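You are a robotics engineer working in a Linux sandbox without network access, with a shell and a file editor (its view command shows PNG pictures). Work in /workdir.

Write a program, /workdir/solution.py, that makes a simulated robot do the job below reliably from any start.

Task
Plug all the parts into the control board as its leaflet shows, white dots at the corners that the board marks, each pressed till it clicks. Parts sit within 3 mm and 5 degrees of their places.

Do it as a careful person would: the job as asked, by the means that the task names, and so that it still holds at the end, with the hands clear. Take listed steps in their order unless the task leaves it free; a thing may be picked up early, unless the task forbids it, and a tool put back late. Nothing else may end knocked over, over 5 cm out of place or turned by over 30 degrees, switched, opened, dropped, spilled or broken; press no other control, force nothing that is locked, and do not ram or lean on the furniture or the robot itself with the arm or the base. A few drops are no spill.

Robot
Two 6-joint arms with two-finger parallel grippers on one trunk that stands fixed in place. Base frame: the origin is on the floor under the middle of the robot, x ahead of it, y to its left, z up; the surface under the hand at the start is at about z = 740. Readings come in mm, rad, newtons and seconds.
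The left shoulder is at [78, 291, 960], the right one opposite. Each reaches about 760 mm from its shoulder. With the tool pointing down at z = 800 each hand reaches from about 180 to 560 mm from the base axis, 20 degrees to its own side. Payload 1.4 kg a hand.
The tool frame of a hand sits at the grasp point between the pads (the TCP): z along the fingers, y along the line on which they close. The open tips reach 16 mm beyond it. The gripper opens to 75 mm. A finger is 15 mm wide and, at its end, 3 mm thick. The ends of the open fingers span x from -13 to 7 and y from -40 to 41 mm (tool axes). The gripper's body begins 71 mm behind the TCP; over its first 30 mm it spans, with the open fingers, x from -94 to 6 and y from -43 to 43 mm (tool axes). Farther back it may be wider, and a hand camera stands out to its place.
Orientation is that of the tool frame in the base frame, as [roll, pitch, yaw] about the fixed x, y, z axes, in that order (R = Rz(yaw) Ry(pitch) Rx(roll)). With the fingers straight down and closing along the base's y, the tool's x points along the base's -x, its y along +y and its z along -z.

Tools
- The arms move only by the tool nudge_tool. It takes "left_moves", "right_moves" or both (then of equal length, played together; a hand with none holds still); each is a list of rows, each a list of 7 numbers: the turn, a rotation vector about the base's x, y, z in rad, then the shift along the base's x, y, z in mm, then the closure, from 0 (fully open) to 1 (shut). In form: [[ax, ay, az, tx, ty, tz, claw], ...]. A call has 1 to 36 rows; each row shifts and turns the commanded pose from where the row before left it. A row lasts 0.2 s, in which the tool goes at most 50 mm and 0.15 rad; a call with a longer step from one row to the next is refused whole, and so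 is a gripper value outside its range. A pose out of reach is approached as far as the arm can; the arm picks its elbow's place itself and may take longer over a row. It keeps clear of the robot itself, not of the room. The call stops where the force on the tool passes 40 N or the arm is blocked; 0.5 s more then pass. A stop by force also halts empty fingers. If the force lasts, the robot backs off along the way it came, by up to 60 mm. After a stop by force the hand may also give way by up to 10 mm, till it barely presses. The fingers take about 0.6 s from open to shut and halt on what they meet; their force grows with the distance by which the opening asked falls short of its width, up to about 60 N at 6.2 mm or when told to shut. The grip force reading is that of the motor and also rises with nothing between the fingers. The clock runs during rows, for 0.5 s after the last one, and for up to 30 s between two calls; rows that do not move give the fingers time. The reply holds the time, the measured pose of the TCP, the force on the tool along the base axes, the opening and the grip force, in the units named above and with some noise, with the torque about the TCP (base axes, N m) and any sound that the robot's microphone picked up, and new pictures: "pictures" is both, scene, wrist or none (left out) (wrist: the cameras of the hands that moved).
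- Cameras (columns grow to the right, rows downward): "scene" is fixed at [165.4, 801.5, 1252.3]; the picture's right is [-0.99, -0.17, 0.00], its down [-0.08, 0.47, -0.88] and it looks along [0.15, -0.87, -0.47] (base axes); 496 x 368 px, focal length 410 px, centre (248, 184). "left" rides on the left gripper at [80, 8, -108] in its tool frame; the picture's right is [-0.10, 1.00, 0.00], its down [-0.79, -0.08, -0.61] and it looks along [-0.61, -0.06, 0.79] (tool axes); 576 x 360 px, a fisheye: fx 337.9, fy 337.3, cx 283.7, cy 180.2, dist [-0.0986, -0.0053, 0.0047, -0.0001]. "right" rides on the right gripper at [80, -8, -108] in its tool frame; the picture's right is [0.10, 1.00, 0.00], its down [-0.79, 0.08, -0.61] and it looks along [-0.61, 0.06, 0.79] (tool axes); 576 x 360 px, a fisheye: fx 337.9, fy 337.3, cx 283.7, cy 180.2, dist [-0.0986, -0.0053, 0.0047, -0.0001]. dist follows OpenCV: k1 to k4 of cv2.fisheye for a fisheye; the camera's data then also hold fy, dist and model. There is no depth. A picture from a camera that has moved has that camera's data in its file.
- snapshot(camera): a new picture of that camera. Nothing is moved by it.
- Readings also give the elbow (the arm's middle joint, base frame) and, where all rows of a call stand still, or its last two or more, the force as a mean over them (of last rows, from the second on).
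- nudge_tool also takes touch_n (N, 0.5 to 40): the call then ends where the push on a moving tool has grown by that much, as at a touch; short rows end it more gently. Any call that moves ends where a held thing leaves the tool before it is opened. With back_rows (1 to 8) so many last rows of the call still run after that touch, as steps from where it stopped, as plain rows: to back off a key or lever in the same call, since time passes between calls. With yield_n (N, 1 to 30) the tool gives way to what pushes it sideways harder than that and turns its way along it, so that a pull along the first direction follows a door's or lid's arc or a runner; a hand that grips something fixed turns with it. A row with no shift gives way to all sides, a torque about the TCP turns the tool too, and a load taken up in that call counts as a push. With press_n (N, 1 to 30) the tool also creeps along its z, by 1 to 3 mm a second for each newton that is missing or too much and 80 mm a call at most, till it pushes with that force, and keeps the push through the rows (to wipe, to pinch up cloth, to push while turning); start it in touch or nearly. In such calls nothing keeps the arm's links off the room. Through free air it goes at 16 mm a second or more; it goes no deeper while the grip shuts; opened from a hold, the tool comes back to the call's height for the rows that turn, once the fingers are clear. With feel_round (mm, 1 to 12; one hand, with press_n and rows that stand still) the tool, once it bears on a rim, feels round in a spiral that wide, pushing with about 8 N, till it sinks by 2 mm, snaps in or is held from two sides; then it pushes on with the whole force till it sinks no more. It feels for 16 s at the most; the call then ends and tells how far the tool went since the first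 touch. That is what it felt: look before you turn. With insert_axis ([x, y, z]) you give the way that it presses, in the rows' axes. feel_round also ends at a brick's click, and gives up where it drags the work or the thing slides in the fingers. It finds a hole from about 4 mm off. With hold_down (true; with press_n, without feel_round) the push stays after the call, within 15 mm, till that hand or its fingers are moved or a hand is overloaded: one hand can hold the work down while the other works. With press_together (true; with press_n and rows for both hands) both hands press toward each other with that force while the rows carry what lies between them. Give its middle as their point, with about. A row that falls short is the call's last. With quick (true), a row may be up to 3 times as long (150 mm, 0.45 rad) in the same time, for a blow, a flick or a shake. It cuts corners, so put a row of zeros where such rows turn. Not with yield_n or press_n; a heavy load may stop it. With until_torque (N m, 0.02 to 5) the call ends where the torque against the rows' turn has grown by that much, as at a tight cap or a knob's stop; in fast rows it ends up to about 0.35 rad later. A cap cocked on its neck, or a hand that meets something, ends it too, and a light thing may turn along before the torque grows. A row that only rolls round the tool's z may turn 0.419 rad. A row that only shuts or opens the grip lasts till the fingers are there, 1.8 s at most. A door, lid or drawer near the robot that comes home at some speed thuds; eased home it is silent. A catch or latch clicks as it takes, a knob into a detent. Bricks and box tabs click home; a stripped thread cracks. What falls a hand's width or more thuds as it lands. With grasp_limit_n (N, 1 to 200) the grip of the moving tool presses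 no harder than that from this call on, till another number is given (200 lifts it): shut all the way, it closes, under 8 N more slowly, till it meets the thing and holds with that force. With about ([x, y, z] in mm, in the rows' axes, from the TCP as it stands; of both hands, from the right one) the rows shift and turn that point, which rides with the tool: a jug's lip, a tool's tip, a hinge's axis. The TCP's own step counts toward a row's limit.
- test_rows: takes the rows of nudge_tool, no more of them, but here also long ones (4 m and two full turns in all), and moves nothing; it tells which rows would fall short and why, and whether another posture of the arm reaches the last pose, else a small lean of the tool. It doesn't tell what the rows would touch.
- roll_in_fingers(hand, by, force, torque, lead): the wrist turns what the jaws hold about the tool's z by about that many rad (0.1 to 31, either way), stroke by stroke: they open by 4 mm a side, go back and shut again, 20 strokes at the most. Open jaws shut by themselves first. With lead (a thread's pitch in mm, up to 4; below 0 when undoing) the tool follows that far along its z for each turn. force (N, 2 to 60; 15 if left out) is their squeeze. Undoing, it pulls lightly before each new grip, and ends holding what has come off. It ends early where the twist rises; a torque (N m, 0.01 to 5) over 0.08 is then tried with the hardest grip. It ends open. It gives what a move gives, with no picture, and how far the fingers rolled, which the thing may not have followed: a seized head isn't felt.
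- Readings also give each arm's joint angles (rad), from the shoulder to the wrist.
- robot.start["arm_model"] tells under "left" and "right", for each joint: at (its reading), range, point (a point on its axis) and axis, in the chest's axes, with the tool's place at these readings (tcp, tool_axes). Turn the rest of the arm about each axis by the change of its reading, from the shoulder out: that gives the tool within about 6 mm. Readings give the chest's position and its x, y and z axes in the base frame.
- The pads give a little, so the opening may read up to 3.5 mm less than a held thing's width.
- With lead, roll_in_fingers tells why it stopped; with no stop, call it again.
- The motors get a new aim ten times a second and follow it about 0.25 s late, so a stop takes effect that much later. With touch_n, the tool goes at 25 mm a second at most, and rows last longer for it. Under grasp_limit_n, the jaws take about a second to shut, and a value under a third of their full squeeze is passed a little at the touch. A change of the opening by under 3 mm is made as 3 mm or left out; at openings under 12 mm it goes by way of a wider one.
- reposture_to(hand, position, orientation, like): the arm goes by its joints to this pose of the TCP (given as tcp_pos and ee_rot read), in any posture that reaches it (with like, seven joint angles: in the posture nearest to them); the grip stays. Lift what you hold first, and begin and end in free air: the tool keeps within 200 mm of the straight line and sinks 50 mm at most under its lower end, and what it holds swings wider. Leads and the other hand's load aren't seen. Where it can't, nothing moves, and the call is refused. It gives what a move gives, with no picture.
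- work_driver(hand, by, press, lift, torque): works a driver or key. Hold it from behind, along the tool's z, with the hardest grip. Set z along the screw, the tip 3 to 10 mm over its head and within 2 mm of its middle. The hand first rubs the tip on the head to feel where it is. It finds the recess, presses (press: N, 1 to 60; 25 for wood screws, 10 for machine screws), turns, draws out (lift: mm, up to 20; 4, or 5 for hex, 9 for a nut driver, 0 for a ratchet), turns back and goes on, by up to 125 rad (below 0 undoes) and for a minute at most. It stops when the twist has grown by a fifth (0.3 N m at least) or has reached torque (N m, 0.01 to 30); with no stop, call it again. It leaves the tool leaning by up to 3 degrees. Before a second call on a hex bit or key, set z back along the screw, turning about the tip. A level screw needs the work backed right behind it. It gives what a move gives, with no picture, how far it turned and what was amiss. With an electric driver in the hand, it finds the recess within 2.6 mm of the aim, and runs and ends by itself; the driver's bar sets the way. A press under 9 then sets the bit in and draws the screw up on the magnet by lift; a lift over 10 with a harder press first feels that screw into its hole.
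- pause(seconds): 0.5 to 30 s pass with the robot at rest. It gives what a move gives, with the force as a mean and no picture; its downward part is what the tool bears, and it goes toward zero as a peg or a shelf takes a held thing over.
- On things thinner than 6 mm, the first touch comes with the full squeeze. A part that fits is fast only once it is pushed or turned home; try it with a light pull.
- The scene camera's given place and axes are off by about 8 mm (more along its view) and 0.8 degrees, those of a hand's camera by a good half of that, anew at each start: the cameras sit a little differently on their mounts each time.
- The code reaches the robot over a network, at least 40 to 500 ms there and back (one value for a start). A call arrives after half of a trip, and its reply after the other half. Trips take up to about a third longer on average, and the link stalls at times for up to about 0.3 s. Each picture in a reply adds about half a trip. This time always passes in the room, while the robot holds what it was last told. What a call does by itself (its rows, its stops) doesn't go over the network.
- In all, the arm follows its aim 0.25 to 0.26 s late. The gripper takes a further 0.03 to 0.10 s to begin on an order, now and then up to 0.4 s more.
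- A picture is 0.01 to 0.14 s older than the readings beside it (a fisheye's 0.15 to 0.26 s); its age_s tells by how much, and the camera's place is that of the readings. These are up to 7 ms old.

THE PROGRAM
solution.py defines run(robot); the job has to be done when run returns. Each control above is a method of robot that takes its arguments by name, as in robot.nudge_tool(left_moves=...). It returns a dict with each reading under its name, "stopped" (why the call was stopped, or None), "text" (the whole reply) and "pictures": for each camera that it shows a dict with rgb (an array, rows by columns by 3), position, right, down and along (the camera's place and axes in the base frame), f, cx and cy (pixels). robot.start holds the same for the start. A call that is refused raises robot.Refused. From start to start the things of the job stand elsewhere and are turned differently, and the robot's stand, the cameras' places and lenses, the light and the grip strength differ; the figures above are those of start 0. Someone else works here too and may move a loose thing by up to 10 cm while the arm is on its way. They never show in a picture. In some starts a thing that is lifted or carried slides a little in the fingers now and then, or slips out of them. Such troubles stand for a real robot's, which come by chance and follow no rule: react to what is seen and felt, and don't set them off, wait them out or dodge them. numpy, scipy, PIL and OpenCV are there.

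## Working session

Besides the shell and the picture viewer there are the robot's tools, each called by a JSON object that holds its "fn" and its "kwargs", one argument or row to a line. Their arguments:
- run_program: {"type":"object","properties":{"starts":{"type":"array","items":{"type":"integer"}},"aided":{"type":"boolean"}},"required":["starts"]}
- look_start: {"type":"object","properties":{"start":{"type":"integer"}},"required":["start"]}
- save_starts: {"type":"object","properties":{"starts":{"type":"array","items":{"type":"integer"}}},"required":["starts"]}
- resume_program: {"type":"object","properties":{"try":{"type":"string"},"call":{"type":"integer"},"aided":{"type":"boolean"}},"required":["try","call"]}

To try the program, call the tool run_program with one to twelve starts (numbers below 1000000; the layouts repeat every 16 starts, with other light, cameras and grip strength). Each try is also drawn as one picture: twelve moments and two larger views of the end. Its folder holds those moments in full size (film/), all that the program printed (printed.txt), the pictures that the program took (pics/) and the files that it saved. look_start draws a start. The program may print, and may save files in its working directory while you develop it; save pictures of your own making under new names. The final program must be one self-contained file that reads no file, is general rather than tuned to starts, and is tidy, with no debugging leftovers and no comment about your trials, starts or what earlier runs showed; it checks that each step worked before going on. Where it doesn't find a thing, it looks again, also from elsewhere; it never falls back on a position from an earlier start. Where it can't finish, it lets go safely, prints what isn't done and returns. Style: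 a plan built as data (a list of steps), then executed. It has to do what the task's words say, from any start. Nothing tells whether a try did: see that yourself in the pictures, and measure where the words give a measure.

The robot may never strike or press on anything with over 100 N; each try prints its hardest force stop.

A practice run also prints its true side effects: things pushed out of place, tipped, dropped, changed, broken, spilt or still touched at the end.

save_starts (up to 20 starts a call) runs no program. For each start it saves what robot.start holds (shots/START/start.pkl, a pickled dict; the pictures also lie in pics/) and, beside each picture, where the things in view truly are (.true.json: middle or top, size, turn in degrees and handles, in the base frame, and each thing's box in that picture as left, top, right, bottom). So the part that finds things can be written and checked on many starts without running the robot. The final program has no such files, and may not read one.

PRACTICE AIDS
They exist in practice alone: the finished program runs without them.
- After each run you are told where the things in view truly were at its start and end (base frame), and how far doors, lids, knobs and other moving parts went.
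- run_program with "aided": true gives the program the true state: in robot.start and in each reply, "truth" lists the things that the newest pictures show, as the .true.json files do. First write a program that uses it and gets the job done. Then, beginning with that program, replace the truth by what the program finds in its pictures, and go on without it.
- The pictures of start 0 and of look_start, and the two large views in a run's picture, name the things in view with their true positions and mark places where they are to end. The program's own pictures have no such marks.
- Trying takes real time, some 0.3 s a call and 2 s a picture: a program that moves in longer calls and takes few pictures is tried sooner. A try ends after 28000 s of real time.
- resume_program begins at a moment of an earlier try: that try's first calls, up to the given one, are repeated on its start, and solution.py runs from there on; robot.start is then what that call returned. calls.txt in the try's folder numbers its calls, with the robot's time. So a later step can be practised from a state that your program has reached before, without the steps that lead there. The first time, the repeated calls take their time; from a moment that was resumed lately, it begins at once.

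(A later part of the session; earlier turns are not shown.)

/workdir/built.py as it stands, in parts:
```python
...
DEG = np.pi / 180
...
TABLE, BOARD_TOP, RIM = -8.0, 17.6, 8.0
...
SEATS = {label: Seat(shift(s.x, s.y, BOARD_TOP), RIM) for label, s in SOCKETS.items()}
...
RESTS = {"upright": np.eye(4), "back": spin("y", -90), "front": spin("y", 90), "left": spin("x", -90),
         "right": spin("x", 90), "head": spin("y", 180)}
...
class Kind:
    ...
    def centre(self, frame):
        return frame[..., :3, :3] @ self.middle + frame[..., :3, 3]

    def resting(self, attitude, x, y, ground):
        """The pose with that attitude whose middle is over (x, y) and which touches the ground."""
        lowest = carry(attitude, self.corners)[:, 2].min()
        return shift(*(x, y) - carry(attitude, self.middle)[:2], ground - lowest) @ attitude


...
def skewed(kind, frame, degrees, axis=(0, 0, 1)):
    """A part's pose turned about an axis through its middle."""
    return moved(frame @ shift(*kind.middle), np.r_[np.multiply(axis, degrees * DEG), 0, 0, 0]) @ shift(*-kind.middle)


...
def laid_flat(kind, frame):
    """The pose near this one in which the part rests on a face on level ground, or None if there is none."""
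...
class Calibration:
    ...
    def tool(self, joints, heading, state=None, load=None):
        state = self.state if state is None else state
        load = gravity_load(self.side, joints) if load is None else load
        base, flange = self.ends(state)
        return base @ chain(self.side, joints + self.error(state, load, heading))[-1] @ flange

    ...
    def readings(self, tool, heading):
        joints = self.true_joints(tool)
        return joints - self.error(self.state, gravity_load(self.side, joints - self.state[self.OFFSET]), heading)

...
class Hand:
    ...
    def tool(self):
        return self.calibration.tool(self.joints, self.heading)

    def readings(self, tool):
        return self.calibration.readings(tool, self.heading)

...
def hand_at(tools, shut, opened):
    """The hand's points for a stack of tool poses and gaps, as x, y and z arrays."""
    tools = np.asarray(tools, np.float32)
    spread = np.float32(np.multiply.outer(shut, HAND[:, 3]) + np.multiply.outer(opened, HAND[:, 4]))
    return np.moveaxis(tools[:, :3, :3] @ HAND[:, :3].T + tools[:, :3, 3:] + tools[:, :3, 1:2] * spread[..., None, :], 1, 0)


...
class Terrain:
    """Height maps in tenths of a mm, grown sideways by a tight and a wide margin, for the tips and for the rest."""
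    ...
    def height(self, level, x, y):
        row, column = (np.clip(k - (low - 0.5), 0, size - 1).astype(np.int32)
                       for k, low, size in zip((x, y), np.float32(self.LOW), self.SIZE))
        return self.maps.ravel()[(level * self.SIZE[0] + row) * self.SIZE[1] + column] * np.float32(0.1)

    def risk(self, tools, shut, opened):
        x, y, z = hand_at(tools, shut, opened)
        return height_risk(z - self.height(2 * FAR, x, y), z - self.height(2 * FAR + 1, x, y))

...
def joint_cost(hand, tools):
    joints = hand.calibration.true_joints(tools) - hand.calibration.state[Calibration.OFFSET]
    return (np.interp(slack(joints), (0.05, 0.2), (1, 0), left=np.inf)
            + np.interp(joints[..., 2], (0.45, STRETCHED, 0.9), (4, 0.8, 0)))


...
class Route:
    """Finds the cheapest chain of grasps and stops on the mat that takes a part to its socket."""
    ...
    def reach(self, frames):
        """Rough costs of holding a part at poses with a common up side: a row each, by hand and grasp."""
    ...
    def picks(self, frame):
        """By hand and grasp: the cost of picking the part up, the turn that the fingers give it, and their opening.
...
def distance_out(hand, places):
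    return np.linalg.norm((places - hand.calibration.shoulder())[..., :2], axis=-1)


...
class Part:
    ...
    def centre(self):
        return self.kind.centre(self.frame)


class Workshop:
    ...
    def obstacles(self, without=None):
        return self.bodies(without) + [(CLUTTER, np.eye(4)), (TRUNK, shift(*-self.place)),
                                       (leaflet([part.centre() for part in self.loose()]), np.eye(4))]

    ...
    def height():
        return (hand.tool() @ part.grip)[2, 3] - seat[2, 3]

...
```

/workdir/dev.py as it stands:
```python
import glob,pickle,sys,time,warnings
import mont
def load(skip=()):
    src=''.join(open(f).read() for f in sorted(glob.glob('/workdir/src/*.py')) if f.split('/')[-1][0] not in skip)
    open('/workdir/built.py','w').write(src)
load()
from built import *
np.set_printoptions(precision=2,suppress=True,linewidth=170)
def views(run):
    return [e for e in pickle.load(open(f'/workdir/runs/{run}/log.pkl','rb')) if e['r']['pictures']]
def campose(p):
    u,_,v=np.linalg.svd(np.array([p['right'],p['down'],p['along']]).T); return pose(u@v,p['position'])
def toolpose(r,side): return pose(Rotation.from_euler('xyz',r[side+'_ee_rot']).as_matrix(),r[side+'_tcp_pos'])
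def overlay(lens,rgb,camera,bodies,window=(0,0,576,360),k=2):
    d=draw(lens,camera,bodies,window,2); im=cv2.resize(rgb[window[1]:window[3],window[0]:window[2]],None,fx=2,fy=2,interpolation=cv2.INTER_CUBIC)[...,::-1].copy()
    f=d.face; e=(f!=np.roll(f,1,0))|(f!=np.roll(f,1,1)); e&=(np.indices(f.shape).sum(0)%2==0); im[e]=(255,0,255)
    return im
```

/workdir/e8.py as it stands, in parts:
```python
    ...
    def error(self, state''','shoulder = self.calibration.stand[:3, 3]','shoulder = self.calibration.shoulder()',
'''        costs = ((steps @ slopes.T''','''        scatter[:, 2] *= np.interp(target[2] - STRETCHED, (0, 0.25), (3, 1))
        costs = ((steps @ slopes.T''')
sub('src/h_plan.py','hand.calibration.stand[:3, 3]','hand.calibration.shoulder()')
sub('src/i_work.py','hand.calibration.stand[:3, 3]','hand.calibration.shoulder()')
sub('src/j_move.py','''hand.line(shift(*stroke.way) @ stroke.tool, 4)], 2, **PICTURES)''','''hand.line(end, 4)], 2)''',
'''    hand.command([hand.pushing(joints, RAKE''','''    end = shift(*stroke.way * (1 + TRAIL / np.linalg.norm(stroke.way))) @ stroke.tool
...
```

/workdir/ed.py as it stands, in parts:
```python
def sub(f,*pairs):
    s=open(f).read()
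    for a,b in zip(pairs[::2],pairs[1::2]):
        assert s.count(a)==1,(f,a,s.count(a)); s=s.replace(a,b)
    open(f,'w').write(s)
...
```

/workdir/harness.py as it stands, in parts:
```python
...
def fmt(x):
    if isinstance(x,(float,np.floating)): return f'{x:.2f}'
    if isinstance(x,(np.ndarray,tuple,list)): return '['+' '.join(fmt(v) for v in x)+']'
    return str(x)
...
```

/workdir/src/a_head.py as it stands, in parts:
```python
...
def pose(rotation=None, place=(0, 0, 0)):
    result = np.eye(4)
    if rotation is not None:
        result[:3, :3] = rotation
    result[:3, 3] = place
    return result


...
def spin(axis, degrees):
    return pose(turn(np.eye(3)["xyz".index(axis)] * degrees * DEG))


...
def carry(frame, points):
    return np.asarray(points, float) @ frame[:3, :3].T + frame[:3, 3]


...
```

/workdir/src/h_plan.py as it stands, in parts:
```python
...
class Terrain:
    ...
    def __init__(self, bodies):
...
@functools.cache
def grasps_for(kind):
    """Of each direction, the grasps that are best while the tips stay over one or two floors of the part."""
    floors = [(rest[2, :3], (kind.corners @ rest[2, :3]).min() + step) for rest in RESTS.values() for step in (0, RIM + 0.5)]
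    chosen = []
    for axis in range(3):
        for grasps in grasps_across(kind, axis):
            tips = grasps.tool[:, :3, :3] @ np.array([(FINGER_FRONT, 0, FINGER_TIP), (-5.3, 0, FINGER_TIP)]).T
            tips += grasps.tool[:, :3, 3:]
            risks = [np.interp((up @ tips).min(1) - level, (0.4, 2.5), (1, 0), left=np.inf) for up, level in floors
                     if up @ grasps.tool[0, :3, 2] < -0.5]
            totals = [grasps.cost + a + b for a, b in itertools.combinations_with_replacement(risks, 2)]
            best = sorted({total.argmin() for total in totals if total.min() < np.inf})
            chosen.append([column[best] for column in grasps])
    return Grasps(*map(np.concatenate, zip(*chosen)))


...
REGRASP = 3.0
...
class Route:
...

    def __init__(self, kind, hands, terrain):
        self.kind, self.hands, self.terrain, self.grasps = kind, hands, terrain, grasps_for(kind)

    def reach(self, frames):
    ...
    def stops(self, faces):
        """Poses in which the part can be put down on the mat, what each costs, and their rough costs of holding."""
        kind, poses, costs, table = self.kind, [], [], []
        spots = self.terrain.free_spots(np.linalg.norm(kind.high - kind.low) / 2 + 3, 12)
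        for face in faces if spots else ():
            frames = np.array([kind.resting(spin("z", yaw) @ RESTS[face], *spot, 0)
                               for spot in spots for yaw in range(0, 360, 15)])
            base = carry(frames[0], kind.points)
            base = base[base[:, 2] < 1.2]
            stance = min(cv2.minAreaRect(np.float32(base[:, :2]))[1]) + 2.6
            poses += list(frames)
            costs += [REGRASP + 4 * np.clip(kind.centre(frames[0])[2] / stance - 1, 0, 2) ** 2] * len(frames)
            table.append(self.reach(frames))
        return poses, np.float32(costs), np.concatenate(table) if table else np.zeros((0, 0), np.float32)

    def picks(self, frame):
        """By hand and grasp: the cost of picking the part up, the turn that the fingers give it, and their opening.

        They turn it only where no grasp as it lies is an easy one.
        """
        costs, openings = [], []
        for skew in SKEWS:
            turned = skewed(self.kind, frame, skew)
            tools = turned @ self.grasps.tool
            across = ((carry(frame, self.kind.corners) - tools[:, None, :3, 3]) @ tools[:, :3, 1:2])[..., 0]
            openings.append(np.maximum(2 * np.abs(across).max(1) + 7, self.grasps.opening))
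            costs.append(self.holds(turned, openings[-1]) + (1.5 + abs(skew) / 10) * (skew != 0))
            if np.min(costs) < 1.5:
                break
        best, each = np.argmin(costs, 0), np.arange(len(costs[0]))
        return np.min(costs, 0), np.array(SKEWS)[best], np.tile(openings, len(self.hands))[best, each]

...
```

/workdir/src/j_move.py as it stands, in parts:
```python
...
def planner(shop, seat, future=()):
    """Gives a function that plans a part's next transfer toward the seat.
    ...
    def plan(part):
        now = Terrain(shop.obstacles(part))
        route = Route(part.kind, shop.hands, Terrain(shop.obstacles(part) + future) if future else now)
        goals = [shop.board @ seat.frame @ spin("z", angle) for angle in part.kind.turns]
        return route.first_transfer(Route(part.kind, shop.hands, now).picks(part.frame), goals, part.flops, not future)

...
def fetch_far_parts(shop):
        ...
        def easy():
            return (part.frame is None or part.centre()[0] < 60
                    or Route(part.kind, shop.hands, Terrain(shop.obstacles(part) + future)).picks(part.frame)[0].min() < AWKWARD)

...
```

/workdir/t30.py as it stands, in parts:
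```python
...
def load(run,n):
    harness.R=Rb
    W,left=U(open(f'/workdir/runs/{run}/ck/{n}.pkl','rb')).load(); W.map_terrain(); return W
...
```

```bash
cd /workdir; for r in runs/032_*; do echo $r; grep -E "TROUBLE|STOPPED|SEARCH|CLIPPED|ASTRAY|NOROOM|RAKE|gone" $r/trace.txt | cut -c1-110 | awk '{$2="";$3="";print}' | grep -v "STOPPED.*blocked"; done; grep -E "orange terminal|closed|down|TROUBLE" runs/032_start59/trace.txt | awk '$1<110' | cut -c1-170 | head -50
```

```text
runs/032_start48
62   TROUBLE the part did not click home
94   TROUBLE the fingers did not grip the part as planned
324   TROUBLE the fingers did not grip the part as planned
326   SEARCH grey terminal 1
330   SEARCH grey terminal 2
346   SEARCH grey terminal 3
runs/032_start51
21   RAKE relay left [148.34 214.35 7.80] [-10.42 59.09 -0.00] -1.46 [-18.47 70.40 51.98 23.64 -19.99 8
29   RAKE processor right [116.79 66.79 9.40] [-15.32 -12.86 -0.00] -1.20 [25.81 68.24 53.68 27.47 6.91
79   TROUBLE the fingers did not get round the part
82   TROUBLE the part is no longer there
runs/032_start54
21   RAKE orange terminal right [177.73 -245.03 1.66] [-17.32 10.00 -0.00] -1.07 [5.75 68.34 59.77 14.2
27   SEARCH orange terminal 1
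46   RAKE red fuse right [128.31 -21.13 4.45] [-30.64 -25.71 -0.00] -3.36 [25.38 69.25 58.87 13.53 8.75
53   RAKE red fuse right [98.47 -38.45 4.45] [-0.00 -60.00 -0.00] 0.16 [15.61 76.92 40.96 33.21 26.37 5
272   TROUBLE the part did not click home
285   TROUBLE the fingers did not grip the part as planned
287   SEARCH regulator 1
293   SEARCH regulator 2
578   TROUBLE the fingers did not grip the part as planned
runs/032_start58
21   RAKE green terminal right [138.53 -268.57 7.55] [-60.00 -0.00 -0.00] -5.99 [0.24 69.87 56.87 13.69
28   RAKE receiver right [127.11 4.20 10.15] [-32.14 -38.30 -0.00] -3.10 [21.79 73.13 51.91 11.19 9.51
42   TROUBLE the fingers did not grip the part as planned
48   TROUBLE the fingers did not grip the part as planned
54   TROUBLE the fingers did not grip the part as planned
68   RAKE driver left [112.52 120.15 8.50] [-46.98 17.10 -0.00] -3.31 [-18.78 76.28 55.65 -1.46 0.85 -9
76   RAKE regulator right [130.31 75.48 9.50] [-29.54 -5.21 -0.00] -0.87 [24.74 82.22 36.56 12.82 -10.3
84   RAKE regulator right [104.48 62.16 9.50] [-10.42 -59.09 -0.00] -0.82 [25.38 72.00 53.59 12.45 17.3
403   TROUBLE the part did not click home
runs/032_start59
21   RAKE orange terminal right [174.39 -276.21 2.32] [-15.00 -0.00 -0.00] -1.22 [10.18 70.01 58.69 11.
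133   SEARCH regulator 1
138   SEARCH regulator 2
153   SEARCH regulator 3
169   SEARCH regulator 4
174   SEARCH regulator 5
348   RAKE orange terminal right [170.99 -280.13 2.44] [-11.49 9.64 -0.00] -0.62 [9.20 68.11 63.61 10
355   RAKE orange terminal right [170.47 -276.96 1.75] [-10.00 -0.00 -0.00] -0.59 [9.97 71.86 51.33 2
362   RAKE orange terminal right [172.65 -278.22 0.59] [-12.99 -7.50 -0.00] -0.80 [4.43 66.59 65.99 1
369   RAKE orange terminal right [174.60 -283.18 0.03] [-15.00 -0.00 -0.00] -1.20 [9.10 69.36 60.13 1
376   RAKE orange terminal right [177.28 -285.37 -0.50] [-15.00 -0.00 -0.00] -0.87 [9.21 70.28 58.46
383   RAKE orange terminal right [176.67 -284.52 -0.31] [-15.00 -0.00 -0.00] -0.89 [9.28 69.98 59.02
390   RAKE orange terminal right [178.43 -285.05 -0.73] [-19.70 -3.47 -0.00] -1.85 [7.50 71.92 51.57
406   TROUBLE the part is not in yet
529   TROUBLE the part did not click home
576   TROUBLE the part did not click home
642   TROUBLE the part did not click home
692   TROUBLE the part did not click home
20 87s c47 found orange terminal [0.49 [173.11 -275.69 3.18] [0.93 0.04 -0.38]]
21 123s c56 inspect orange terminal 0.46 0.75 [1.63 1.20] False
21 123s c57 RAKE orange terminal right [174.39 -276.21 2.32] [-15.00 -0.00 -0.00] -1.22 [10.18 70.01 58.69 11.72 -6.99 -79.00] [197.17 -276.62 -0.53]
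27 144s c59 inspect orange terminal 0.49 0.78 [8.33 22.04] False
31 168s c62 down [-2.12 -2.64 -2.54]
32 169s c62 down [-1.00 -1.42 -1.59]
33 170s c62 down [-1.05 -1.49 -1.68]
34 172s c62 down [-0.81 0.56 -1.83]
35 173s c62 closed 18.20 19.00
45 212s c67 down [0.98 -0.32 -2.71]
46 213s c67 down [0.62 -0.91 -0.42]
47 214s c67 closed 17.80 19.00
65 265s c78 down [0.35 -0.63 -0.99]
66 266s c78 closed 21.10 22.00
74 297s c85 down [-2.45 0.21 -2.52]
75 298s c85 down [-1.49 0.28 -0.53]
76 300s c85 down [-1.84 0.40 -0.82]
77 301s c85 down [-1.40 0.48 -0.57]
78 303s c85 closed 11.90 13.50
94 343s c94 down [1.94 0.33 -0.52]
95 345s c94 down [-0.42 -0.42 -0.79]
96 346s c94 closed 21.80 23.00
104 378s c103 down [-2.69 -1.12 -1.40]
105 380s c103 down [0.53 -0.47 -0.56]
106 381s c103 closed 20.80 22.00
```

View /workdir/runs/032_start59/film.png

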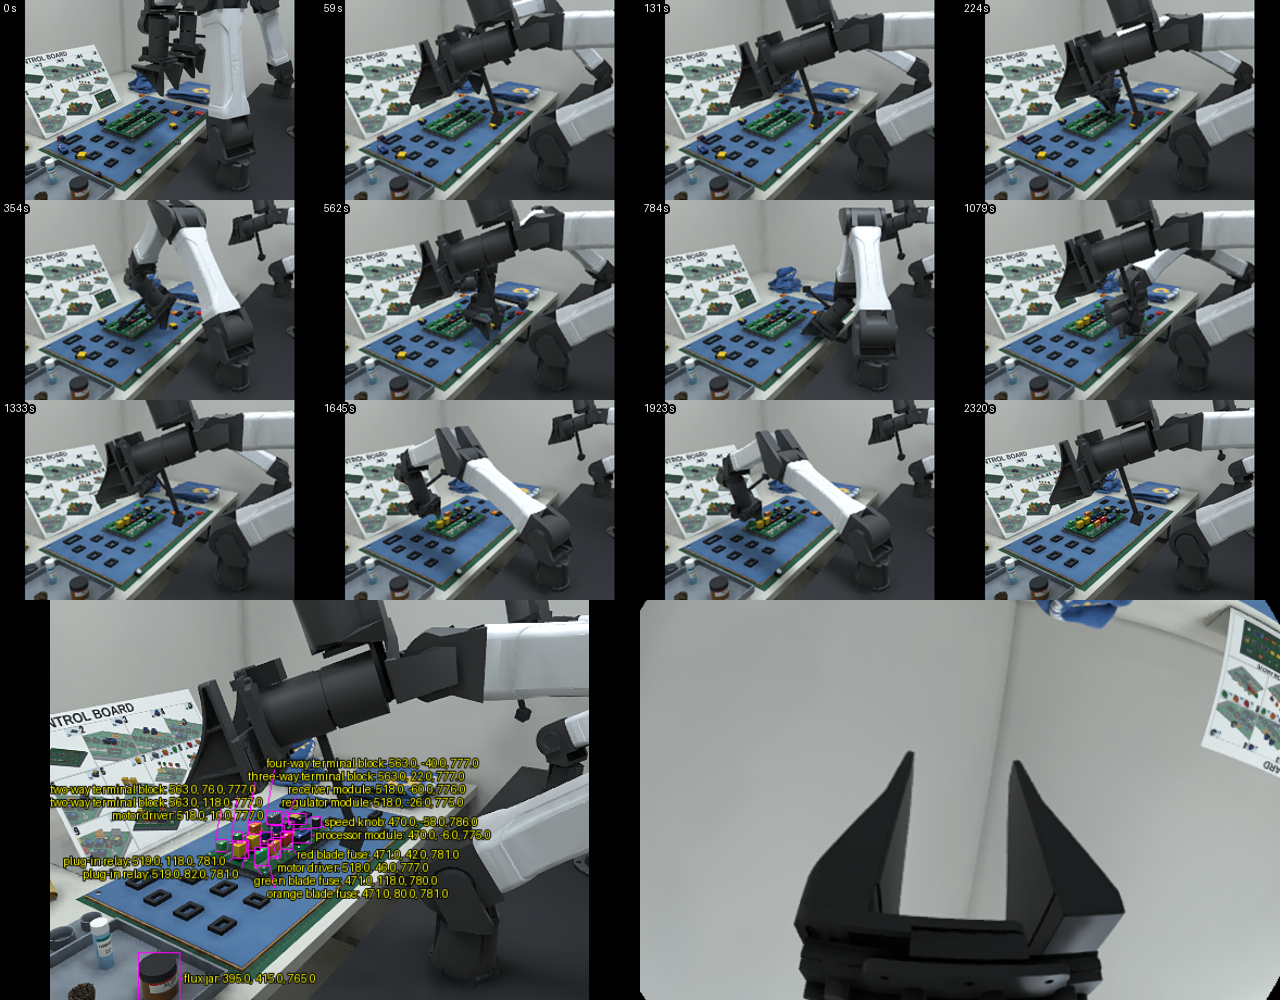

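```bash
cd /workdir; cat tr.py; grep -v -E "miss|travel|look" runs/032_start59/trace.txt | awk '($1>=345 && $1<=420) || ($1>=21 && $1<=28)' | cut -c1-150 | awk '{$2="";$3="";print}'; cat > t31.py <<'E'
from t30 import *
import glob
run='032_start59'
for f in sorted(glob.glob(f'runs/{run}/keep/*_inspect.pkl')):
    n=int(f[-16:-12])
    if not(n in (21,27) or 345<n<400): continue
    W=load(run,20); d=pickle.load(open(f,'rb'))
    for p,(nm,fr,g,s) in zip(W.parts,d['parts']):
        p.frame=fr
        if s: p.seat=fr
    part=[p for p in W.parts if p.kind.name=='orange terminal'][0]
    r=Route(part.kind,W.hands,Terrain(W.obstacles(part)))
    c,sk,op=r.picks(part.frame); print(n,part.centre().round(1),distance_out(W.hands[1],part.centre()).round(),part.frame[:3,:3].round(2).tolist())
    N=len(r.grasps.cost)
    for i in np.argsort(c)[:2]:
        if c[i]==np.inf: break
        t=skewed(part.kind,part.frame,sk[i])@r.grasps.tool[i%N]; h=W.hands[i//N]
        print('  ',c[i].round(2),sk[i],r.grasps.cost[i%N].round(2),'pitch',(np.arccos(-t[2,2])/DEG).round(),(h.readings(t)/DEG).round(),r.terrain.risk(t[None],r.grasps.width[[i%N]],op[[i]]),joint_cost(h,t[None]))
E
python3 t31.py
```

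```text
import sys,re
run,a,b=sys.argv[1],int(sys.argv[2]),int(sys.argv[3]); pat=sys.argv[4] if len(sys.argv)>4 else '.'
import glob
for l in open(glob.glob(f'runs/{run}*/trace.txt')[0]):
    m=re.match(r'(\d+) (\d+)s c\d+ (.*)',l)
    if m and a<=int(m[1])<=b and re.search(pat,m[3]) and not m[3].startswith(('travel','CHECKP')): print(m[1],re.sub(r'(\d\.\d)\d',r'\1',m[3]) if not m[3].startswith(('grip','hover','insp','held','look')) else m[3][:150])
21   inspect orange terminal 0.46 0.75 [1.63 1.20] False
21   RAKE orange terminal right [174.39 -276.21 2.32] [-15.00 -0.00 -0.00] -1.22 [10.18 70.01 58.69 11.72 -6.99 -79.00] [197.17 -276.62 -0.53]
24   raking [1.46 -1.30 1.85]
25   raked [8.16 0.14 4.19] [5.00 0.80 -0.20]
27   inspect orange terminal 0.49 0.78 [8.33 22.04] False
27   DONE bring forward the parts that lie behind the board
27   CHECKPOINT
345   after [-0.26 0.34 -0.08 -1.49 1.72 0.58]
347   DONE plug the grey terminal into SENSORS
347   CHECKPOINT
348   inspect orange terminal 0.43 0.81 [1.87 5.40] False
348   RAKE orange terminal right [170.99 -280.13 2.44] [-11.49 9.64 -0.00] -0.62 [9.20 68.11 63.61 10.75 -34.90 99.78] [189.29 -294.86 -0.43]
351   raking [1.33 0.25 4.20]
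352   raked [8.93 -2.96 6.08] [6.30 0.10 -0.20]
354   inspect orange terminal 0.47 0.82 [3.35 4.51] False
355   inspect orange terminal 0.49 0.84 [0.94 0.13] False
355   RAKE orange terminal right [170.47 -276.96 1.75] [-10.00 -0.00 -0.00] -0.59 [9.97 71.86 51.33 22.22 -5.98 -78.89] [190.42 -277.02 -1.81
358   raking [0.36 2.11 -0.43]
359   raked [7.14 3.13 5.25] [3.00 0.50 -0.50]
361   inspect orange terminal 0.58 0.94 [5.96 7.31] False
362   inspect orange terminal 0.51 0.78 [0.83 7.48] False
362   RAKE orange terminal right [172.65 -278.22 0.59] [-12.99 -7.50 -0.00] -0.80 [4.43 66.59 65.99 10.24 15.94 -107.07] [193.00 -266.93 -2.9
365   raking [3.46 -0.42 2.49]
366   raked [12.69 3.61 9.33] [6.40 1.80 -0.80]
368   inspect orange terminal 0.48 0.74 [2.51 4.99] False
369   inspect orange terminal 0.47 0.79 [0.38 0.99] False
369   RAKE orange terminal right [174.60 -283.18 0.03] [-15.00 -0.00 -0.00] -1.20 [9.10 69.36 60.13 10.81 -6.07 -79.80] [194.60 -283.26 -2.84
372   raking [1.26 1.10 0.91]
373   raked [9.31 2.34 7.63] [6.30 2.20 0.00]
375   inspect orange terminal 0.51 0.75 [6.80 2.01] False
376   inspect orange terminal 0.54 0.90 [2.77 4.04] False
376   RAKE orange terminal right [177.28 -285.37 -0.50] [-15.00 -0.00 -0.00] -0.87 [9.21 70.28 58.46 11.53 -6.24 -80.03] [197.70 -285.45 -3.5
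379   raking [-0.05 1.45 0.45]
380   raked [7.17 1.68 8.35] [4.80 1.00 -0.20]
382   inspect orange terminal 0.52 0.81 [5.30 4.81] False
383   inspect orange terminal 0.53 0.83 [1.98 0.84] False
383   RAKE orange terminal right [176.67 -284.52 -0.31] [-15.00 -0.00 -0.00] -0.89 [9.28 69.98 59.02 11.28 -6.18 -79.98] [196.53 -284.56 -3.3
386   raking [1.45 1.30 2.11]
387   raked [8.32 1.57 8.20] [6.50 1.10 0.50]
389   inspect orange terminal 0.55 0.69 [5.73 1.59] False
390   inspect orange terminal 0.47 0.77 [2.98 4.33] False
390   RAKE orange terminal right [178.43 -285.05 -0.73] [-19.70 -3.47 -0.00] -1.85 [7.50 71.92 51.57 21.39 1.26 -89.18] [199.54 -281.53 -3.18
393   raking [1.75 1.00 4.10]
394   raked [9.07 1.59 9.40] [6.70 0.50 -0.30]
396   inspect orange terminal 0.36 0.85 [9.65 103.45] True
397   inspect orange terminal 0.22 0.67 [0.88 5.46] True
398   inspect orange terminal 0.23 0.73 [0.81 3.03] True
398   PLAN orange terminal right False 7.03 z 45.00 45.00 0 [-6.24 -15.56 11.15] [171.30 -277.22 3.43]
399   hover 0.39 0.81 [0.00 0.01 4.22 2.96 -1.92 -0.00]
400   down [0.95 1.74 0.44]
401   closed 21.80 22.30
401   held True 0.87 0.88 [-0.13 0.22 0.21 1.85 -0.37 0.07]
403   grip 0 [0.81 0.83 0.77] [210.50 192.81 189.12 219.18] 0.00 [-0.10 0.40 0.20 0.00 0.40] [2.80 -2.40 1.20 1.20 0.80] [5.40 -4.90 0.90 0.9
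404   put [0.59 -0.57 -0.25 3.08 1.70 0.36]
406   TROUBLE the part is not in yet
406   ATTEMPT the part is not in yet
407   inspect orange terminal 0.64 0.86 [10.79 90.13] True
408   inspect orange terminal 0.65 0.87 [0.09 0.28] True
408   PLAN orange terminal left False 6.59 y -39.98 50.00 0 [-8.11 0.00 -4.27] [-117.95 4.07 11.24]
411   hover 0.38 0.81 [0.01 0.00 -0.04 0.40 -0.07 -0.01]
412   down [-0.71 2.77 -1.70]
413   down [0.65 0.14 -1.23]
414   closed 21.80 22.86
414   held True 0.52 0.82 [-0.45 0.44 0.40 0.43 0.60 -0.02]
416   grip 0 [0.77 0.83 0.89] [118.90 121.94 124.98 221.14] 0.00 [0.30 -0.20 -0.00 -0.00 0.20] [4.50 -1.20 0.10 0.50 0.30] [5.90 -1.70 -0.20
417   put [-0.57 0.18 -0.39 -0.05 -1.57 0.09]
420   inspect orange terminal 0.68 0.89 [1.33 0.57] True
420   PLAN orange terminal left True 2.40 y -34.99 55.00 0 [-7.94 0.00 26.20] [-124.65 44.47 7.55]
21 [ 174.4 -276.2    2.3] 634.0 [[0.35, -0.4, 0.85], [-0.13, -0.91, -0.38], [0.93, 0.02, -0.37]]
   2.45 0 0.26 pitch 43.0 [  9.  74.  45.  25. -23.  29.] [1.82] [0.46]
   4.54 24 0.8 pitch 38.0 [ 6. 70. 51. 22. -5.  7.] [0.57] [0.03]
27 [ 174.3 -280.8    0.8] 633.0 [[0.38, -0.03, 0.93], [-0.02, -1.0, -0.03], [0.93, -0.01, -0.38]]
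   1.41 0 0.8 pitch 38.0 [ 5. 70. 50. 23. -4. 10.] [1.25] [0.1]
348 [ 171.  -280.1    2.4] 630.0 [[0.39, -0.03, 0.92], [-0.01, -1.0, -0.02], [0.92, -0.0, -0.39]]
   3.71 8 0.26 pitch 42.0 [ 4. 67. 58. 13.  2.  2.] [1.41] [0.]
   4.29 8 0.26 pitch 47.0 [ 4. 64. 68.  1.  2.  2.] [1.99] [0.]
354 [ 169.8 -276.5    2.2] 629.0 [[0.45, 0.01, 0.89], [0.01, -1.0, 0.0], [0.89, 0.01, -0.45]]
355 [ 170.5 -277.     1.8] 630.0 [[0.45, 0.01, 0.89], [0.01, -1.0, 0.0], [0.89, 0.01, -0.45]]
361 [ 172.1 -277.7    0.8] 631.0 [[0.56, -0.01, 0.83], [-0.01, -1.0, -0.0], [0.83, -0.01, -0.56]]
   1.36 0 0.74 pitch 41.0 [ 5. 67. 59. 15. -3.  8.] [1.36] [0.]
   2.96 0 0.75 pitch 46.0 [ 5. 63. 68.  3. -4.  8.] [2.96] [0.]
362 [ 172.7 -278.2    0.6] 632.0 [[0.45, 0.03, 0.89], [0.0, -1.0, 0.04], [0.89, -0.01, -0.45]]
368 [ 174.7 -282.8    0.1] 634.0 [[0.4, -0.03, 0.91], [-0.02, -1.0, -0.03], [0.91, -0.0, -0.4]]
   2.08 0 0.8 pitch 36.0 [ 5. 72. 45. 28. -4.  9.] [1.43] [0.47]
369 [ 174.6 -283.2    0. ] 633.0 [[0.39, -0.03, 0.92], [-0.01, -1.0, -0.03], [0.92, 0.0, -0.39]]
   1.97 0 0.8 pitch 37.0 [ 5. 71. 48. 25. -4.  9.] [1.6] [0.26]
375 [ 174.7 -284.4   -0.2] 633.0 [[0.42, -0.04, 0.91], [-0.02, -1.0, -0.04], [0.91, -0.0, -0.42]]
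   2.51 0 0.8 pitch 35.0 [ 5. 74. 41. 31. -4. 10.] [1.46] [0.71]
376 [ 177.3 -285.4   -0.5] 636.0 [[0.48, -0.05, 0.88], [-0.03, -1.0, -0.03], [0.88, -0.01, -0.48]]
   4.2 8 0.74 pitch 46.0 [ 3. 64. 67.  3.  2.  3.] [1.9] [0.]
382 [ 174.7 -284.1   -0.3] 633.0 [[0.42, -0.0, 0.91], [-0.0, -1.0, -0.0], [0.91, -0.0, -0.42]]
   1.95 0 0.81 pitch 40.0 [ 5. 68. 56. 16. -3.  7.] [1.95] [0.]
   2.33 0 0.8 pitch 35.0 [ 4. 74. 42. 30. -3.  8.] [1.37] [0.67]
383 [ 176.7 -284.5   -0.3] 635.0 [[0.41, -0.01, 0.91], [-0.02, -1.0, -0.0], [0.91, -0.01, -0.41]]
   2.01 0 0.8 pitch 36.0 [ 4. 74. 42. 30. -2.  8.] [1.04] [0.68]
389 [ 175.5 -284.4   -0.7] 634.0 [[0.44, -0.01, 0.9], [-0.01, -1.0, -0.01], [0.9, -0.01, -0.44]]
   3.93 0 0.8 pitch 34.0 [ 4. 76. 36. 34. -2.  8.] [1.58] [1.64]
390 [ 178.4 -285.    -0.7] 637.0 [[0.37, -0.02, 0.93], [-0.02, -1.0, -0.02], [0.93, -0.01, -0.37]]
396 [ 170.7 -278.7    3.4] 630.0 [[0.98, -0.0, 0.18], [-0.18, -0.0, 0.98], [-0.0, -1.0, -0.0]]
   0.0 0 1.48 pitch 45.0 [  7.  64.  63.  10. -12.  17.] [0.] [0.]
   0.0 0 1.59 pitch 45.0 [  7.  64.  64.   9. -12.  17.] [0.] [0.]
397 [ 171.2 -278.     3.4] 630.0 [[1.0, -0.0, 0.09], [-0.09, -0.0, 1.0], [-0.0, -1.0, -0.0]]
   0.0 0 1.59 pitch 45.0 [ 6. 63. 65.  8. -8. 12.] [0.] [0.]
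   0.0 0 1.48 pitch 45.0 [ 6. 64. 64.  8. -8. 12.] [0.] [0.]
398 [ 171.3 -277.2    3.4] 631.0 [[0.99, -0.0, 0.14], [-0.14, 0.0, 0.99], [-0.0, -1.0, -0.0]]
   0.0 0 1.48 pitch 45.0 [  7.  64.  63.   9. -11.  15.] [0.] [0.]
   0.0 0 1.59 pitch 45.0 [  7.  64.  64.   9. -11.  15.] [0.] [0.]
```

```bash
cd /workdir; cat > t32.py <<'E'
from t30 import *
import glob
run='032_start59'
for n in (355,362,390):
    W=load(run,20); d=pickle.load(open(f'runs/{run}/keep/{n:04d}_inspect.pkl','rb'))
    for p,(nm,fr,g,s) in zip(W.parts,d['parts']):
        p.frame=fr
        if s: p.seat=fr
    part=[p for p in W.parts if p.kind.name=='orange terminal'][0]
    r=Route(part.kind,W.hands,Terrain(W.obstacles(part))); h=W.hands[1]; G=r.grasps
    c=r.reach(part.frame[None]).reshape(2,-1)[1]; print(n,part.centre().round(1))
    for i in np.flatnonzero(c<np.inf):
        t=part.frame@G.tool[i]; x,y,z=hand_at(t[None],G.width[[i]],G.opening[[i]])
        a=z-r.terrain.height(2*FAR,x,y); b=z-r.terrain.height(2*FAR+1,x,y); k=np.flatnonzero(~FAR)[a[0,~FAR].argmin()]; m=np.flatnonzero(FAR)[a[0,FAR].argmin()]
        print('  ',c[i].round(1),G.cost[i].round(2),'pitch',(np.arccos(-t[2,2])/DEG).round(),'near',a[0,~FAR].min().round(1),HAND[k,:3].round(),np.r_[x[0,k],y[0,k],z[0,k]].round(),'far',a[0,FAR].min().round(1),HAND[m,:3].round(),np.r_[x[0,m],y[0,m],z[0,m]].round())
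E
python3 t32.py | sed 's/\. / /g' | cut -c1-170
```

```text
355 [ 170.5 -277     1.8]
   0.0 0.69 pitch 58.0 near 0.2 [6 4 9.] [ 160 -257   -1.] far -24.9 [ 90  18 -96.] [  27 -260  -17.]
   0.0 0.27 pitch 58.0 near 0.9 [ 6  3 16.] [ 173 -258   -8.] far -27.6 [ 90  18 -96.] [  34 -260  -20.]
   0.0 0.75 pitch 53.0 near -1.6 [6 4 9.] [ 159 -257   -2.] far -13.5 [ 90  18 -96.] [  25 -260   -6.]
   0.0 0.26 pitch 53.0 near 0.7 [ 6  3 16.] [ 172 -258   -8.] far -15.6 [ 90  18 -96.] [  33 -260   -8.]
   0.0 0.74 pitch 48.0 near -1.4 [ 6  3 12.] [ 161 -258   -3.] far -0.8 [ 90  18 -96.] [  25 -260    7.]
   0.0 0.79 pitch 48.0 near -2.5 [ 6  3 12.] [ 160 -258   -4.] far -1.9 [ 90  18 -96.] [  24 -260    6.]
   0.0 0.26 pitch 48.0 near -0.4 [ 6  3 16.] [ 171 -258   -8.] far -3.6 [ 90  18 -96.] [  32 -260    4.]
   0.0 0.8 pitch 43.0 near -1.6 [ 6  3 12.] [ 160 -258   -3.] far 10.8 [ 90  18 -96.] [  25 -260   19.]
   0.0 0.26 pitch 43.0 near -0.5 [ 6  3 16.] [ 171 -258   -8.] far 8.4 [ 90  18 -96.] [  33 -260   16.]
   0.0 0.81 pitch 38.0 near -2.2 [ 6  3 12.] [ 159 -258   -2.] far 23.4 [ 90  18 -96.] [  27 -260   31.]
   0.3 0.26 pitch 38.0 near -0.5 [ 6  3 16.] [ 170 -258   -8.] far 20.3 [ 90  18 -96.] [  35 -260   28.]
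   1.7 0.8 pitch 33.0 near -2.7 [ 6  3 16.] [ 161 -258   -4.] far 34.9 [-76 -22 -48.] [ 196 -314   95.]
   3.8 0.27 pitch 33.0 near -3.3 [ 6  3 16.] [ 167 -258  -11.] far 28.2 [-76 -22 -48.] [ 202 -314   88.]
362 [ 172.7 -278.2    0.6]
   0.0 0.69 pitch 58.0 near -0.2 [6 0 5.] [ 159 -267   -0.] far -25.5 [ 90  18 -96.] [  29 -265  -18.]
   0.0 0.27 pitch 58.0 near -0.3 [ 6 -3 16.] [ 176 -297   -9.] far -28.1 [ 90  18 -96.] [  36 -265  -20.]
   0.0 0.75 pitch 53.0 near -0.9 [6 0 9.] [ 161 -267   -2.] far -14.1 [ 90  18 -96.] [  27 -265   -6.]
   0.0 0.26 pitch 53.0 near -0.5 [ 6 -3 16.] [ 175 -297   -9.] far -16.2 [ 90  18 -96.] [  35 -265   -8.]
   0.0 0.74 pitch 48.0 near -0.2 [ 6 -0  9.] [ 161 -291   -2.] far -1.4 [ 90  18 -96.] [  27 -265    7.]
   0.0 0.79 pitch 48.0 near -2.4 [6 4 9.] [ 159 -259   -2.] far -2.5 [ 90  18 -96.] [  26 -265    5.]
   0.0 0.26 pitch 48.0 near -0.6 [ 6 -3 16.] [ 174 -297   -9.] far -4.2 [ 90  18 -96.] [  34 -265    4.]
   0.0 0.8 pitch 43.0 near -2.3 [ 6  3 12.] [ 161 -259   -4.] far 10.2 [ 90  18 -96.] [  27 -265   18.]
   0.0 0.26 pitch 43.0 near -0.7 [ 6 -3 16.] [ 174 -297   -9.] far 7.8 [ 90  18 -96.] [  35 -265   16.]
   0.0 0.81 pitch 38.0 near -1.5 [ 6  0 12.] [ 161 -267   -3.] far 21.4 [-62 -19 -42.] [ 184 -314   81.]
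   0.4 0.26 pitch 38.0 near -1.2 [ 6  3 16.] [ 171 -259   -9.] far 18.2 [-62 -19 -42.] [ 192 -314   78.]
   2.1 0.8 pitch 33.0 near -0.5 [ 6  0 12.] [ 161 -267   -2.] far 20.2 [-62 -19 -42.] [ 191 -314   80.]
   4.8 0.27 pitch 33.0 near -4.5 [ 6 -3 16.] [ 170 -297  -12.] far 13.5 [-62 -19 -42.] [ 197 -314   73.]
390 [ 178.4 -285    -0.7]
   0.0 0.75 pitch 58.0 near -0.2 [ 6 -3 16.] [ 173 -303   -9.] far -28.7 [ 90  18 -96.] [  35 -263  -21.]
   0.0 0.26 pitch 58.0 near -1.6 [ 6 -3 16.] [ 181 -304  -10.] far -30.1 [ 90  18 -96.] [  43 -264  -22.]
   0.0 0.74 pitch 53.0 near 0.2 [ 6 -3 16.] [ 172 -303   -8.] far -16.1 [ 90  18 -96.] [  34 -264   -8.]
   0.0 0.79 pitch 53.0 near -2.0 [ 6 -3 16.] [ 171 -303  -10.] far -17.3 [ 90  18 -96.] [  33 -263   -9.]
   0.0 0.26 pitch 53.0 near -1.8 [ 6 -3 16.] [ 180 -304  -10.] far -18.2 [ 90  18 -96.] [  41 -264  -10.]
   0.0 0.8 pitch 48.0 near -1.3 [ 6 -3 16.] [ 171 -303   -9.] far -4.5 [ 90  18 -96.] [  32 -264    3.]
   0.0 0.26 pitch 48.0 near -2.0 [ 6 -3 16.] [ 179 -304  -11.] far -6.1 [ 90  18 -96.] [  41 -264    2.]
   0.0 0.81 pitch 43.0 near -0.7 [ 6 -3 16.] [ 170 -303   -8.] far 8.2 [ 90  18 -96.] [  33 -264   16.]
   0.0 0.26 pitch 43.0 near -2.0 [ 6 -3 16.] [ 178 -304  -11.] far 5.9 [ 90  18 -96.] [  42 -264   14.]
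   0.2 0.8 pitch 38.0 near 0.1 [ 6 -3 16.] [ 169 -303   -8.] far 20.1 [-62 -19 -42.] [ 187 -322   80.]
   0.5 0.27 pitch 38.0 near -5.1 [ 6 -3 16.] [ 176 -303  -14.] far 13.9 [-62 -19 -42.] [ 194 -322   74.]
   4.8 1.02 pitch 33.0 near 2.3 [-45 -14 -30.] [ 188 -317   62.] far 21.8 [-62 -19 -42.] [ 196 -322   82.]
   2.7 0.79 pitch 33.0 near -4.1 [ 6 -3 16.] [ 167 -303  -12.] far 14.0 [-62 -19 -42.] [ 192 -322   74.]
```

```bash
cd /workdir; cat > e1.py <<'E'
from ed import *
sub('src/h_plan.py','''def grasps_for(kind):
    """Of each direction, the grasps that are best while the tips stay over one or two floors of the part."""
    floors = [(rest[2, :3], (kind.corners @ rest[2, :3]).min() + step) for rest in RESTS.values() for step in (0, RIM + 0.5)]
''','''def grasps_for(kind, lean):
    """Of each direction, the grasps that are best while the tips stay over one or two floors of the part.

    lean is empty or, for a part that leans on something, the row of its pose that gives heights.
    """
    floors = [(rest[2, :3], (kind.corners @ rest[2, :3]).min() + step) for rest in RESTS.values() for step in (0, RIM + 0.5)]
    floors += [(np.array(lean[:3]), level - lean[3]) for level in (TABLE, TABLE / 2, 0, RIM / 2, RIM) if lean]
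''','''    def __init__(self, kind, hands, terrain):
        self.kind, self.hands, self.terrain, self.grasps = kind, hands, terrain, grasps_for(kind)
''','''    def __init__(self, part, hands, terrain):
        self.kind, self.frame, self.hands, self.terrain = part.kind, part.frame, hands, terrain
        self.leaning = laid_flat(part.kind, part.frame) is None
        self.grasps = grasps_for(part.kind, tuple(part.frame[2].round(2)) * self.leaning)
''','''        """Poses in which the part can be put down on the mat, what each costs, and their rough costs of holding."""
''','''        """Poses in which the part can be put down on the mat, what each costs, and their rough costs of holding.

        A part that leans may also be put down as it is, to tip onto a face by itself.
        """
''','''        for face in faces if spots else ():
            frames = np.array([kind.resting(spin("z", yaw) @ RESTS[face], *spot, 0)
                               for spot in spots for yaw in range(0, 360, 15)])
''','''        lean = pose(self.frame[:3, :3])
        for rest in [RESTS[face] for face in faces] + [lean] * self.leaning if spots else ():
            frames = np.array([kind.resting(spin("z", yaw) @ rest, *spot, 0) for spot in spots for yaw in range(0, 360, 15)])
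''','''            poses += list(frames)
            costs += [REGRASP + 4 * np.clip(kind.centre(frames[0])[2] / stance - 1, 0, 2) ** 2] * len(frames)
''','''            wobble = 2.5 if rest is lean else 4 * np.clip(kind.centre(frames[0])[2] / stance - 1, 0, 2) ** 2
            poses += list(frames)
            costs += [REGRASP + wobble] * len(frames)
''','''    def picks(self, frame):
''','''    def picks(self):
''','''            turned = skewed(self.kind, frame, skew)
''','''            turned = skewed(self.kind, self.frame, skew)
''','''((carry(frame, self.kind.corners) - tools''','''((carry(self.frame, self.kind.corners) - tools''')
sub('src/j_move.py','''Route(part.kind, shop.hands, Terrain(shop.obstacles(part) + future) if future else now)''','''Route(part, shop.hands, Terrain(shop.obstacles(part) + future) if future else now)''',
'Route(part.kind, shop.hands, now).picks(part.frame)','Route(part, shop.hands, now).picks()',
'Route(part.kind, shop.hands, Terrain(shop.obstacles(part) + future)).picks(part.frame)','Route(part, shop.hands, Terrain(shop.obstacles(part) + future)).picks()')
E
python3 e1.py; python3 dev.py; cat > t31.py <<'E'
from t30 import *
import glob,time
def at(run,n,name,tag='inspect'):
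    W=load(run,20); d=pickle.load(open(f'runs/{run}/keep/{n:04d}_{tag}.pkl','rb'))
    for p,(nm,fr,g,s) in zip(W.parts,d['parts']):
        p.frame=fr
        if s: p.seat=fr
    return W,[p for p in W.parts if p.kind.name==name and p.seat is None][0]
if __name__=='__main__':
  for run,ns in (('032_start59',(21,27,348,355,362,369,376,383,390)),('031_start38',(23,31,39)),('032_start54',(21,))):
   for n in ns:
    W,part=at(run,n,'orange terminal'); t0=time.time(); T=planner(W,SEATS['POWER'])(part)
    print(n,part.centre().round(1),T and fmt([T.hand.side,T.cost,T.pick_cost,T.skew,T.grasp.cost,'pitch',np.arccos(-(part.frame@T.grasp.tool)[2,2])/DEG,np.arccos(-(T.target@T.grasp.tool)[2,2])/DEG,T.target[2,:3]]),round(time.time()-t0,1),len(Route(part,W.hands,W.terrain).grasps.cost),len(grasps_for(part.kind,()).cost))
E
python3 t31.py
```

```text
21 [ 174.4 -276.2    2.3] [right 16.51 0.89 0 0.37 pitch 43.36 43.36 [0.93 0.02 -0.37]] 2.7 2033 1583
27 [ 174.3 -280.8    0.8] [right 15.76 0.00 0 0.44 pitch 42.80 42.80 [0.93 -0.01 -0.38]] 2.2 2046 1583
348 [ 171.  -280.1    2.4] [right 15.39 0.02 0 0.37 pitch 42.20 42.20 [0.92 -0.00 -0.39]] 1.6 2009 1583
355 [ 170.5 -277.     1.8] [right 15.43 0.00 0 0.43 pitch 43.12 43.12 [0.89 0.01 -0.45]] 1.7 2038 1583
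362 [ 172.7 -278.2    0.6] [right 15.52 0.00 0 0.52 pitch 43.07 43.07 [0.89 -0.01 -0.45]] 1.7 2046 1583
369 [ 174.6 -283.2    0. ] [right 15.53 0.00 0 0.53 pitch 42.10 42.10 [0.92 0.00 -0.39]] 1.6 1976 1583
376 [ 177.3 -285.4   -0.5] [right 16.63 1.01 0 0.62 pitch 41.22 41.22 [0.88 -0.01 -0.48]] 1.6 1942 1583
383 [ 176.7 -284.5   -0.3] [right 15.55 0.01 0 0.54 pitch 40.65 40.65 [0.91 -0.01 -0.41]] 1.5 1963 1583
390 [ 178.4 -285.    -0.7] [right 16.64 1.00 0 0.64 pitch 43.35 43.35 [0.93 -0.01 -0.37]] 1.1 1858 1583
23 [ 176.9 -244.9    2.2] [right 21.12 5.77 -40 0.37 pitch 43.88 43.88 [0.93 -0.02 -0.36]] 1.9 2029 1583
31 [ 170.6 -249.3    4.2] [right 15.79 4.24 -24 1.02 pitch 42.72 55.00 [1.00 0.00 0.00]] 2.5 2118 1583
39 [ 174.  -244.2   -1.1] [right 8.90 0.00 0 0.78 pitch 44.98 44.98 [0.42 0.02 0.91]] 1.3 2081 1583
21 [ 177.7 -245.     1.7] [right 21.02 5.59 -40 0.44 pitch 43.58 43.58 [0.93 -0.03 -0.37]] 3.7 2056 1583
```

```bash
cd /workdir; python3 tr.py 032_start59 128 200 'SEARCH|inspect|found reg|PLAN|gone|TROUBLE|put|closed|DONE' | cut -c1-150; echo; python3 tr.py 032_start48 318 385 'SEARCH|inspect|found grey|PLAN|gone|TROUBLE|put|closed|DONE|down|hover' | cut -c1-150;  echo; python3 tr.py 032_start54 255 325 'SEARCH|inspect|found reg|PLAN|gone|TROUBLE|put|closed|DONE|down|hover|after|pressed|above|grip' | cut -c1-150
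```

```text
132 DONE plug the driver into DRV B
133 inspect regulator 0.10 0.67 [0.86 8.38] True
133 SEARCH regulator 1
137 found regulator [0.3 [-170.5 320.4 7.4] [0.3 0.8 -0.4]]
138 inspect regulator 0.02 0.55 [7.94 115.00] False
138 SEARCH regulator 2
152 found regulator [0.2 [-202.4 29.9 0.3] [-0.0 -0.9 0.1]]
153 inspect regulator 0.11 0.69 [0.93 9.06] True
153 SEARCH regulator 3
168 found regulator [0.2 [-202.2 29.6 0.6] [-0.0 -0.9 0.1]]
169 inspect regulator 0.10 0.66 [1.33 9.08] True
169 SEARCH regulator 4
173 found regulator [0.3 [-169.7 322.2 5.8] [0.3 0.7 -0.5]]
174 inspect regulator 0.01 0.38 [21.47 85.43] False
174 SEARCH regulator 5
188 found regulator [0.1 [-202.3 30.0 0.5] [-0.0 -0.9 0.1]]
189 inspect regulator 0.13 0.68 [0.90 8.51] True
189 PLAN regulator left False 8.4 x 49.9 -40.0 0 [0.0 -9.5 18.4] [-202.1 29.3 0.0]
194 closed 20.8 22.0
197 put [0.5 -1.0 -0.4 -1.2 -2.4 2.6]

318 inspect grey terminal 0.43 0.75 [9.42 10.13] False
318 PLAN grey terminal right True 1.4 y -4.4 5.0 0 [1.5 0.0 27.1] [-141.8 -239.9 16.1]
319 hover 0.47 0.38 [9.37 -4.17 -4.45 2.73 2.88 -5.51]
320 down [-1.8 -1.6 -0.8]
321 down [-0.4 0.6 1.3]
322 down [-0.1 0.0 1.0]
323 closed 20.8 30.4
324 TROUBLE the fingers did not grip the part as planned
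326 inspect grey terminal 0.34 0.41 [4.45 90.01] True
326 SEARCH grey terminal 1
329 found grey terminal [0.6 [-139.8 -234.5 13.9] [-0.0 1.0 0.0]]
330 inspect grey terminal 0.39 0.38 [2.19 3.47] True
330 SEARCH grey terminal 2
346 found grey terminal None
346 SEARCH grey terminal 3
360 found grey terminal [0.6 [-140.0 -235.2 15.2] [-0.0 1.0 0.0]]
361 inspect grey terminal 0.41 0.55 [0.37 3.62] True
361 PLAN grey terminal right False 7.8 x -35.0 55.0 0 [2.9 12.9 25.8] [-139.6 -235.0 15.2]
362 hover 0.60 0.83 [-0.00 0.00 -1.55 -0.22 1.47 -0.00]
363 down [2.1 -0.6 0.7]
364 down [-1.3 0.1 0.5]
365 closed 13.6 15.1
368 put [0.1 -0.1 0.5 -3.7 1.9 1.0]
372 inspect grey terminal 0.54 0.80 [1.29 1.07] True
372 PLAN grey terminal left True 1.9 x 25.0 25.0 0 [2.9 4.6 28.3] [-147.2 256.4 11.2]
373 hover 0.63 0.70 [-0.00 -0.00 0.28 0.03 0.13 0.00]
374 down [-0.3 -0.8 0.0]
375 closed 13.6 15.1

257 pressed 14 6.8 False [0.2 0.1 12.3]
259 pressed 21 5.4 False [-1.9 -0.2 19.3]
260 after [-0.6 0.4 0.3 -0.2 0.2 9.9]
262 grip 0 [0.74 0.69 0.68] [163.17 168.30 168.83 277.33] 0.00 [0.20 -0.00 0.00 0.00 0.00] [3.00 0.00 -0.00 0.90 -0.20] [2.40 -0.00 -0.10 2.00 -1.20]
264 above [-1.8 1.8] [-0.0 -0.0 -0.1 -1.4 0.9 9.7]
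268 pressed 14 7.8 False [0.7 0.4 13.1]
270 pressed 21 6.7 False [0.2 -0.5 19.1]
271 after [-0.0 -0.0 -0.0 -1.1 1.0 10.1]
272 TROUBLE the part did not click home
274 grip 0 [0.83 0.87 0.69] [187.81 157.82 201.56 241.04] 0.00 [0.20 0.30 -0.30 0.20 0.20] [3.80 2.50 -0.50 1.90 -0.90] [-9.40 -3.60 -0.60 -0.40 0.80]
275 put [0.1 -0.0 0.3 -2.4 4.7 0.6]
278 inspect regulator 0.26 0.80 [1.60 3.82] False
278 PLAN regulator right True 3.7 x 35.5 40.0 0 [0.0 -8.7 26.9] [-193.4 280.6 6.7]
279 hover 0.22 0.51 [-0.10 -2.40 -2.44 0.65 -0.20 0.57]
280 down [-4.5 -3.6 -0.3]
281 down [-1.6 -2.8 -0.8]
282 down [-1.3 -0.9 -0.8]
283 down [-0.1 -0.0 -1.0]
284 closed 0.0 22.0
285 TROUBLE the fingers did not grip the part as planned
287 inspect regulator 0.21 0.41 [15.69 177.73] False
287 SEARCH regulator 1
291 found regulator [0.1 [41.2 -271.2 8.1] [-0.1 -0.9 -0.0]]
293 inspect regulator -0.48 0.44 [9.24 6.75] False
293 SEARCH regulator 2
308 found regulator [0.2 [-210.0 292.8 3.6] [0.9 0.0 0.1]]
309 inspect regulator 0.12 0.66 [0.94 10.25] True
309 PLAN regulator left False 10.0 y -5.0 -5.0 0 [8.0 0.0 4.2] [-209.8 292.2 3.0]
310 hover 0.13 0.67 [0.00 0.00 -0.81 0.18 0.23 0.01]
311 down [-1.3 -0.6 -0.6]
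312 closed 14.7 16.0
314 grip 1 [0.52 0.68 0.67] [92.29 66.71 66.56 163.16] 0.00 [-0.00 0.40 0.20 -0.00 0.10] [-0.00 2.30 -0.30 -0.00 2.10] [-0.10 2.00 -0.90 -0.00 3.20]
315 put [-0.1 0.6 0.2 0.0 -0.8 2.8]
318 inspect regulator 0.59 0.73 [2.22 3.29] True
318 PLAN regulator left False 6.5 y 49.9 -40.0 0 [7.3 0.0 18.3] [-118.0 34.8 11.0]
319 hover 0.33 0.76 [-0.01 0.01 0.81 0.04 0.04 -0.00]
320 down [0.5 2.2 -0.8]
321 closed 15.0 16.0
323 grip 0 [0.67 0.76 0.76] [96.13 90.31 90.82 162.73] 0.00 [0.40 -0.50 -0.30 -0.20 -0.00] [2.30 -7.20 -0.10 -0.20 -1.10] [2.60 -7.20 -0.40 -0.30 0.60
324 put [0.5 -0.1 0.0 0.7 0.7 3.1]
```

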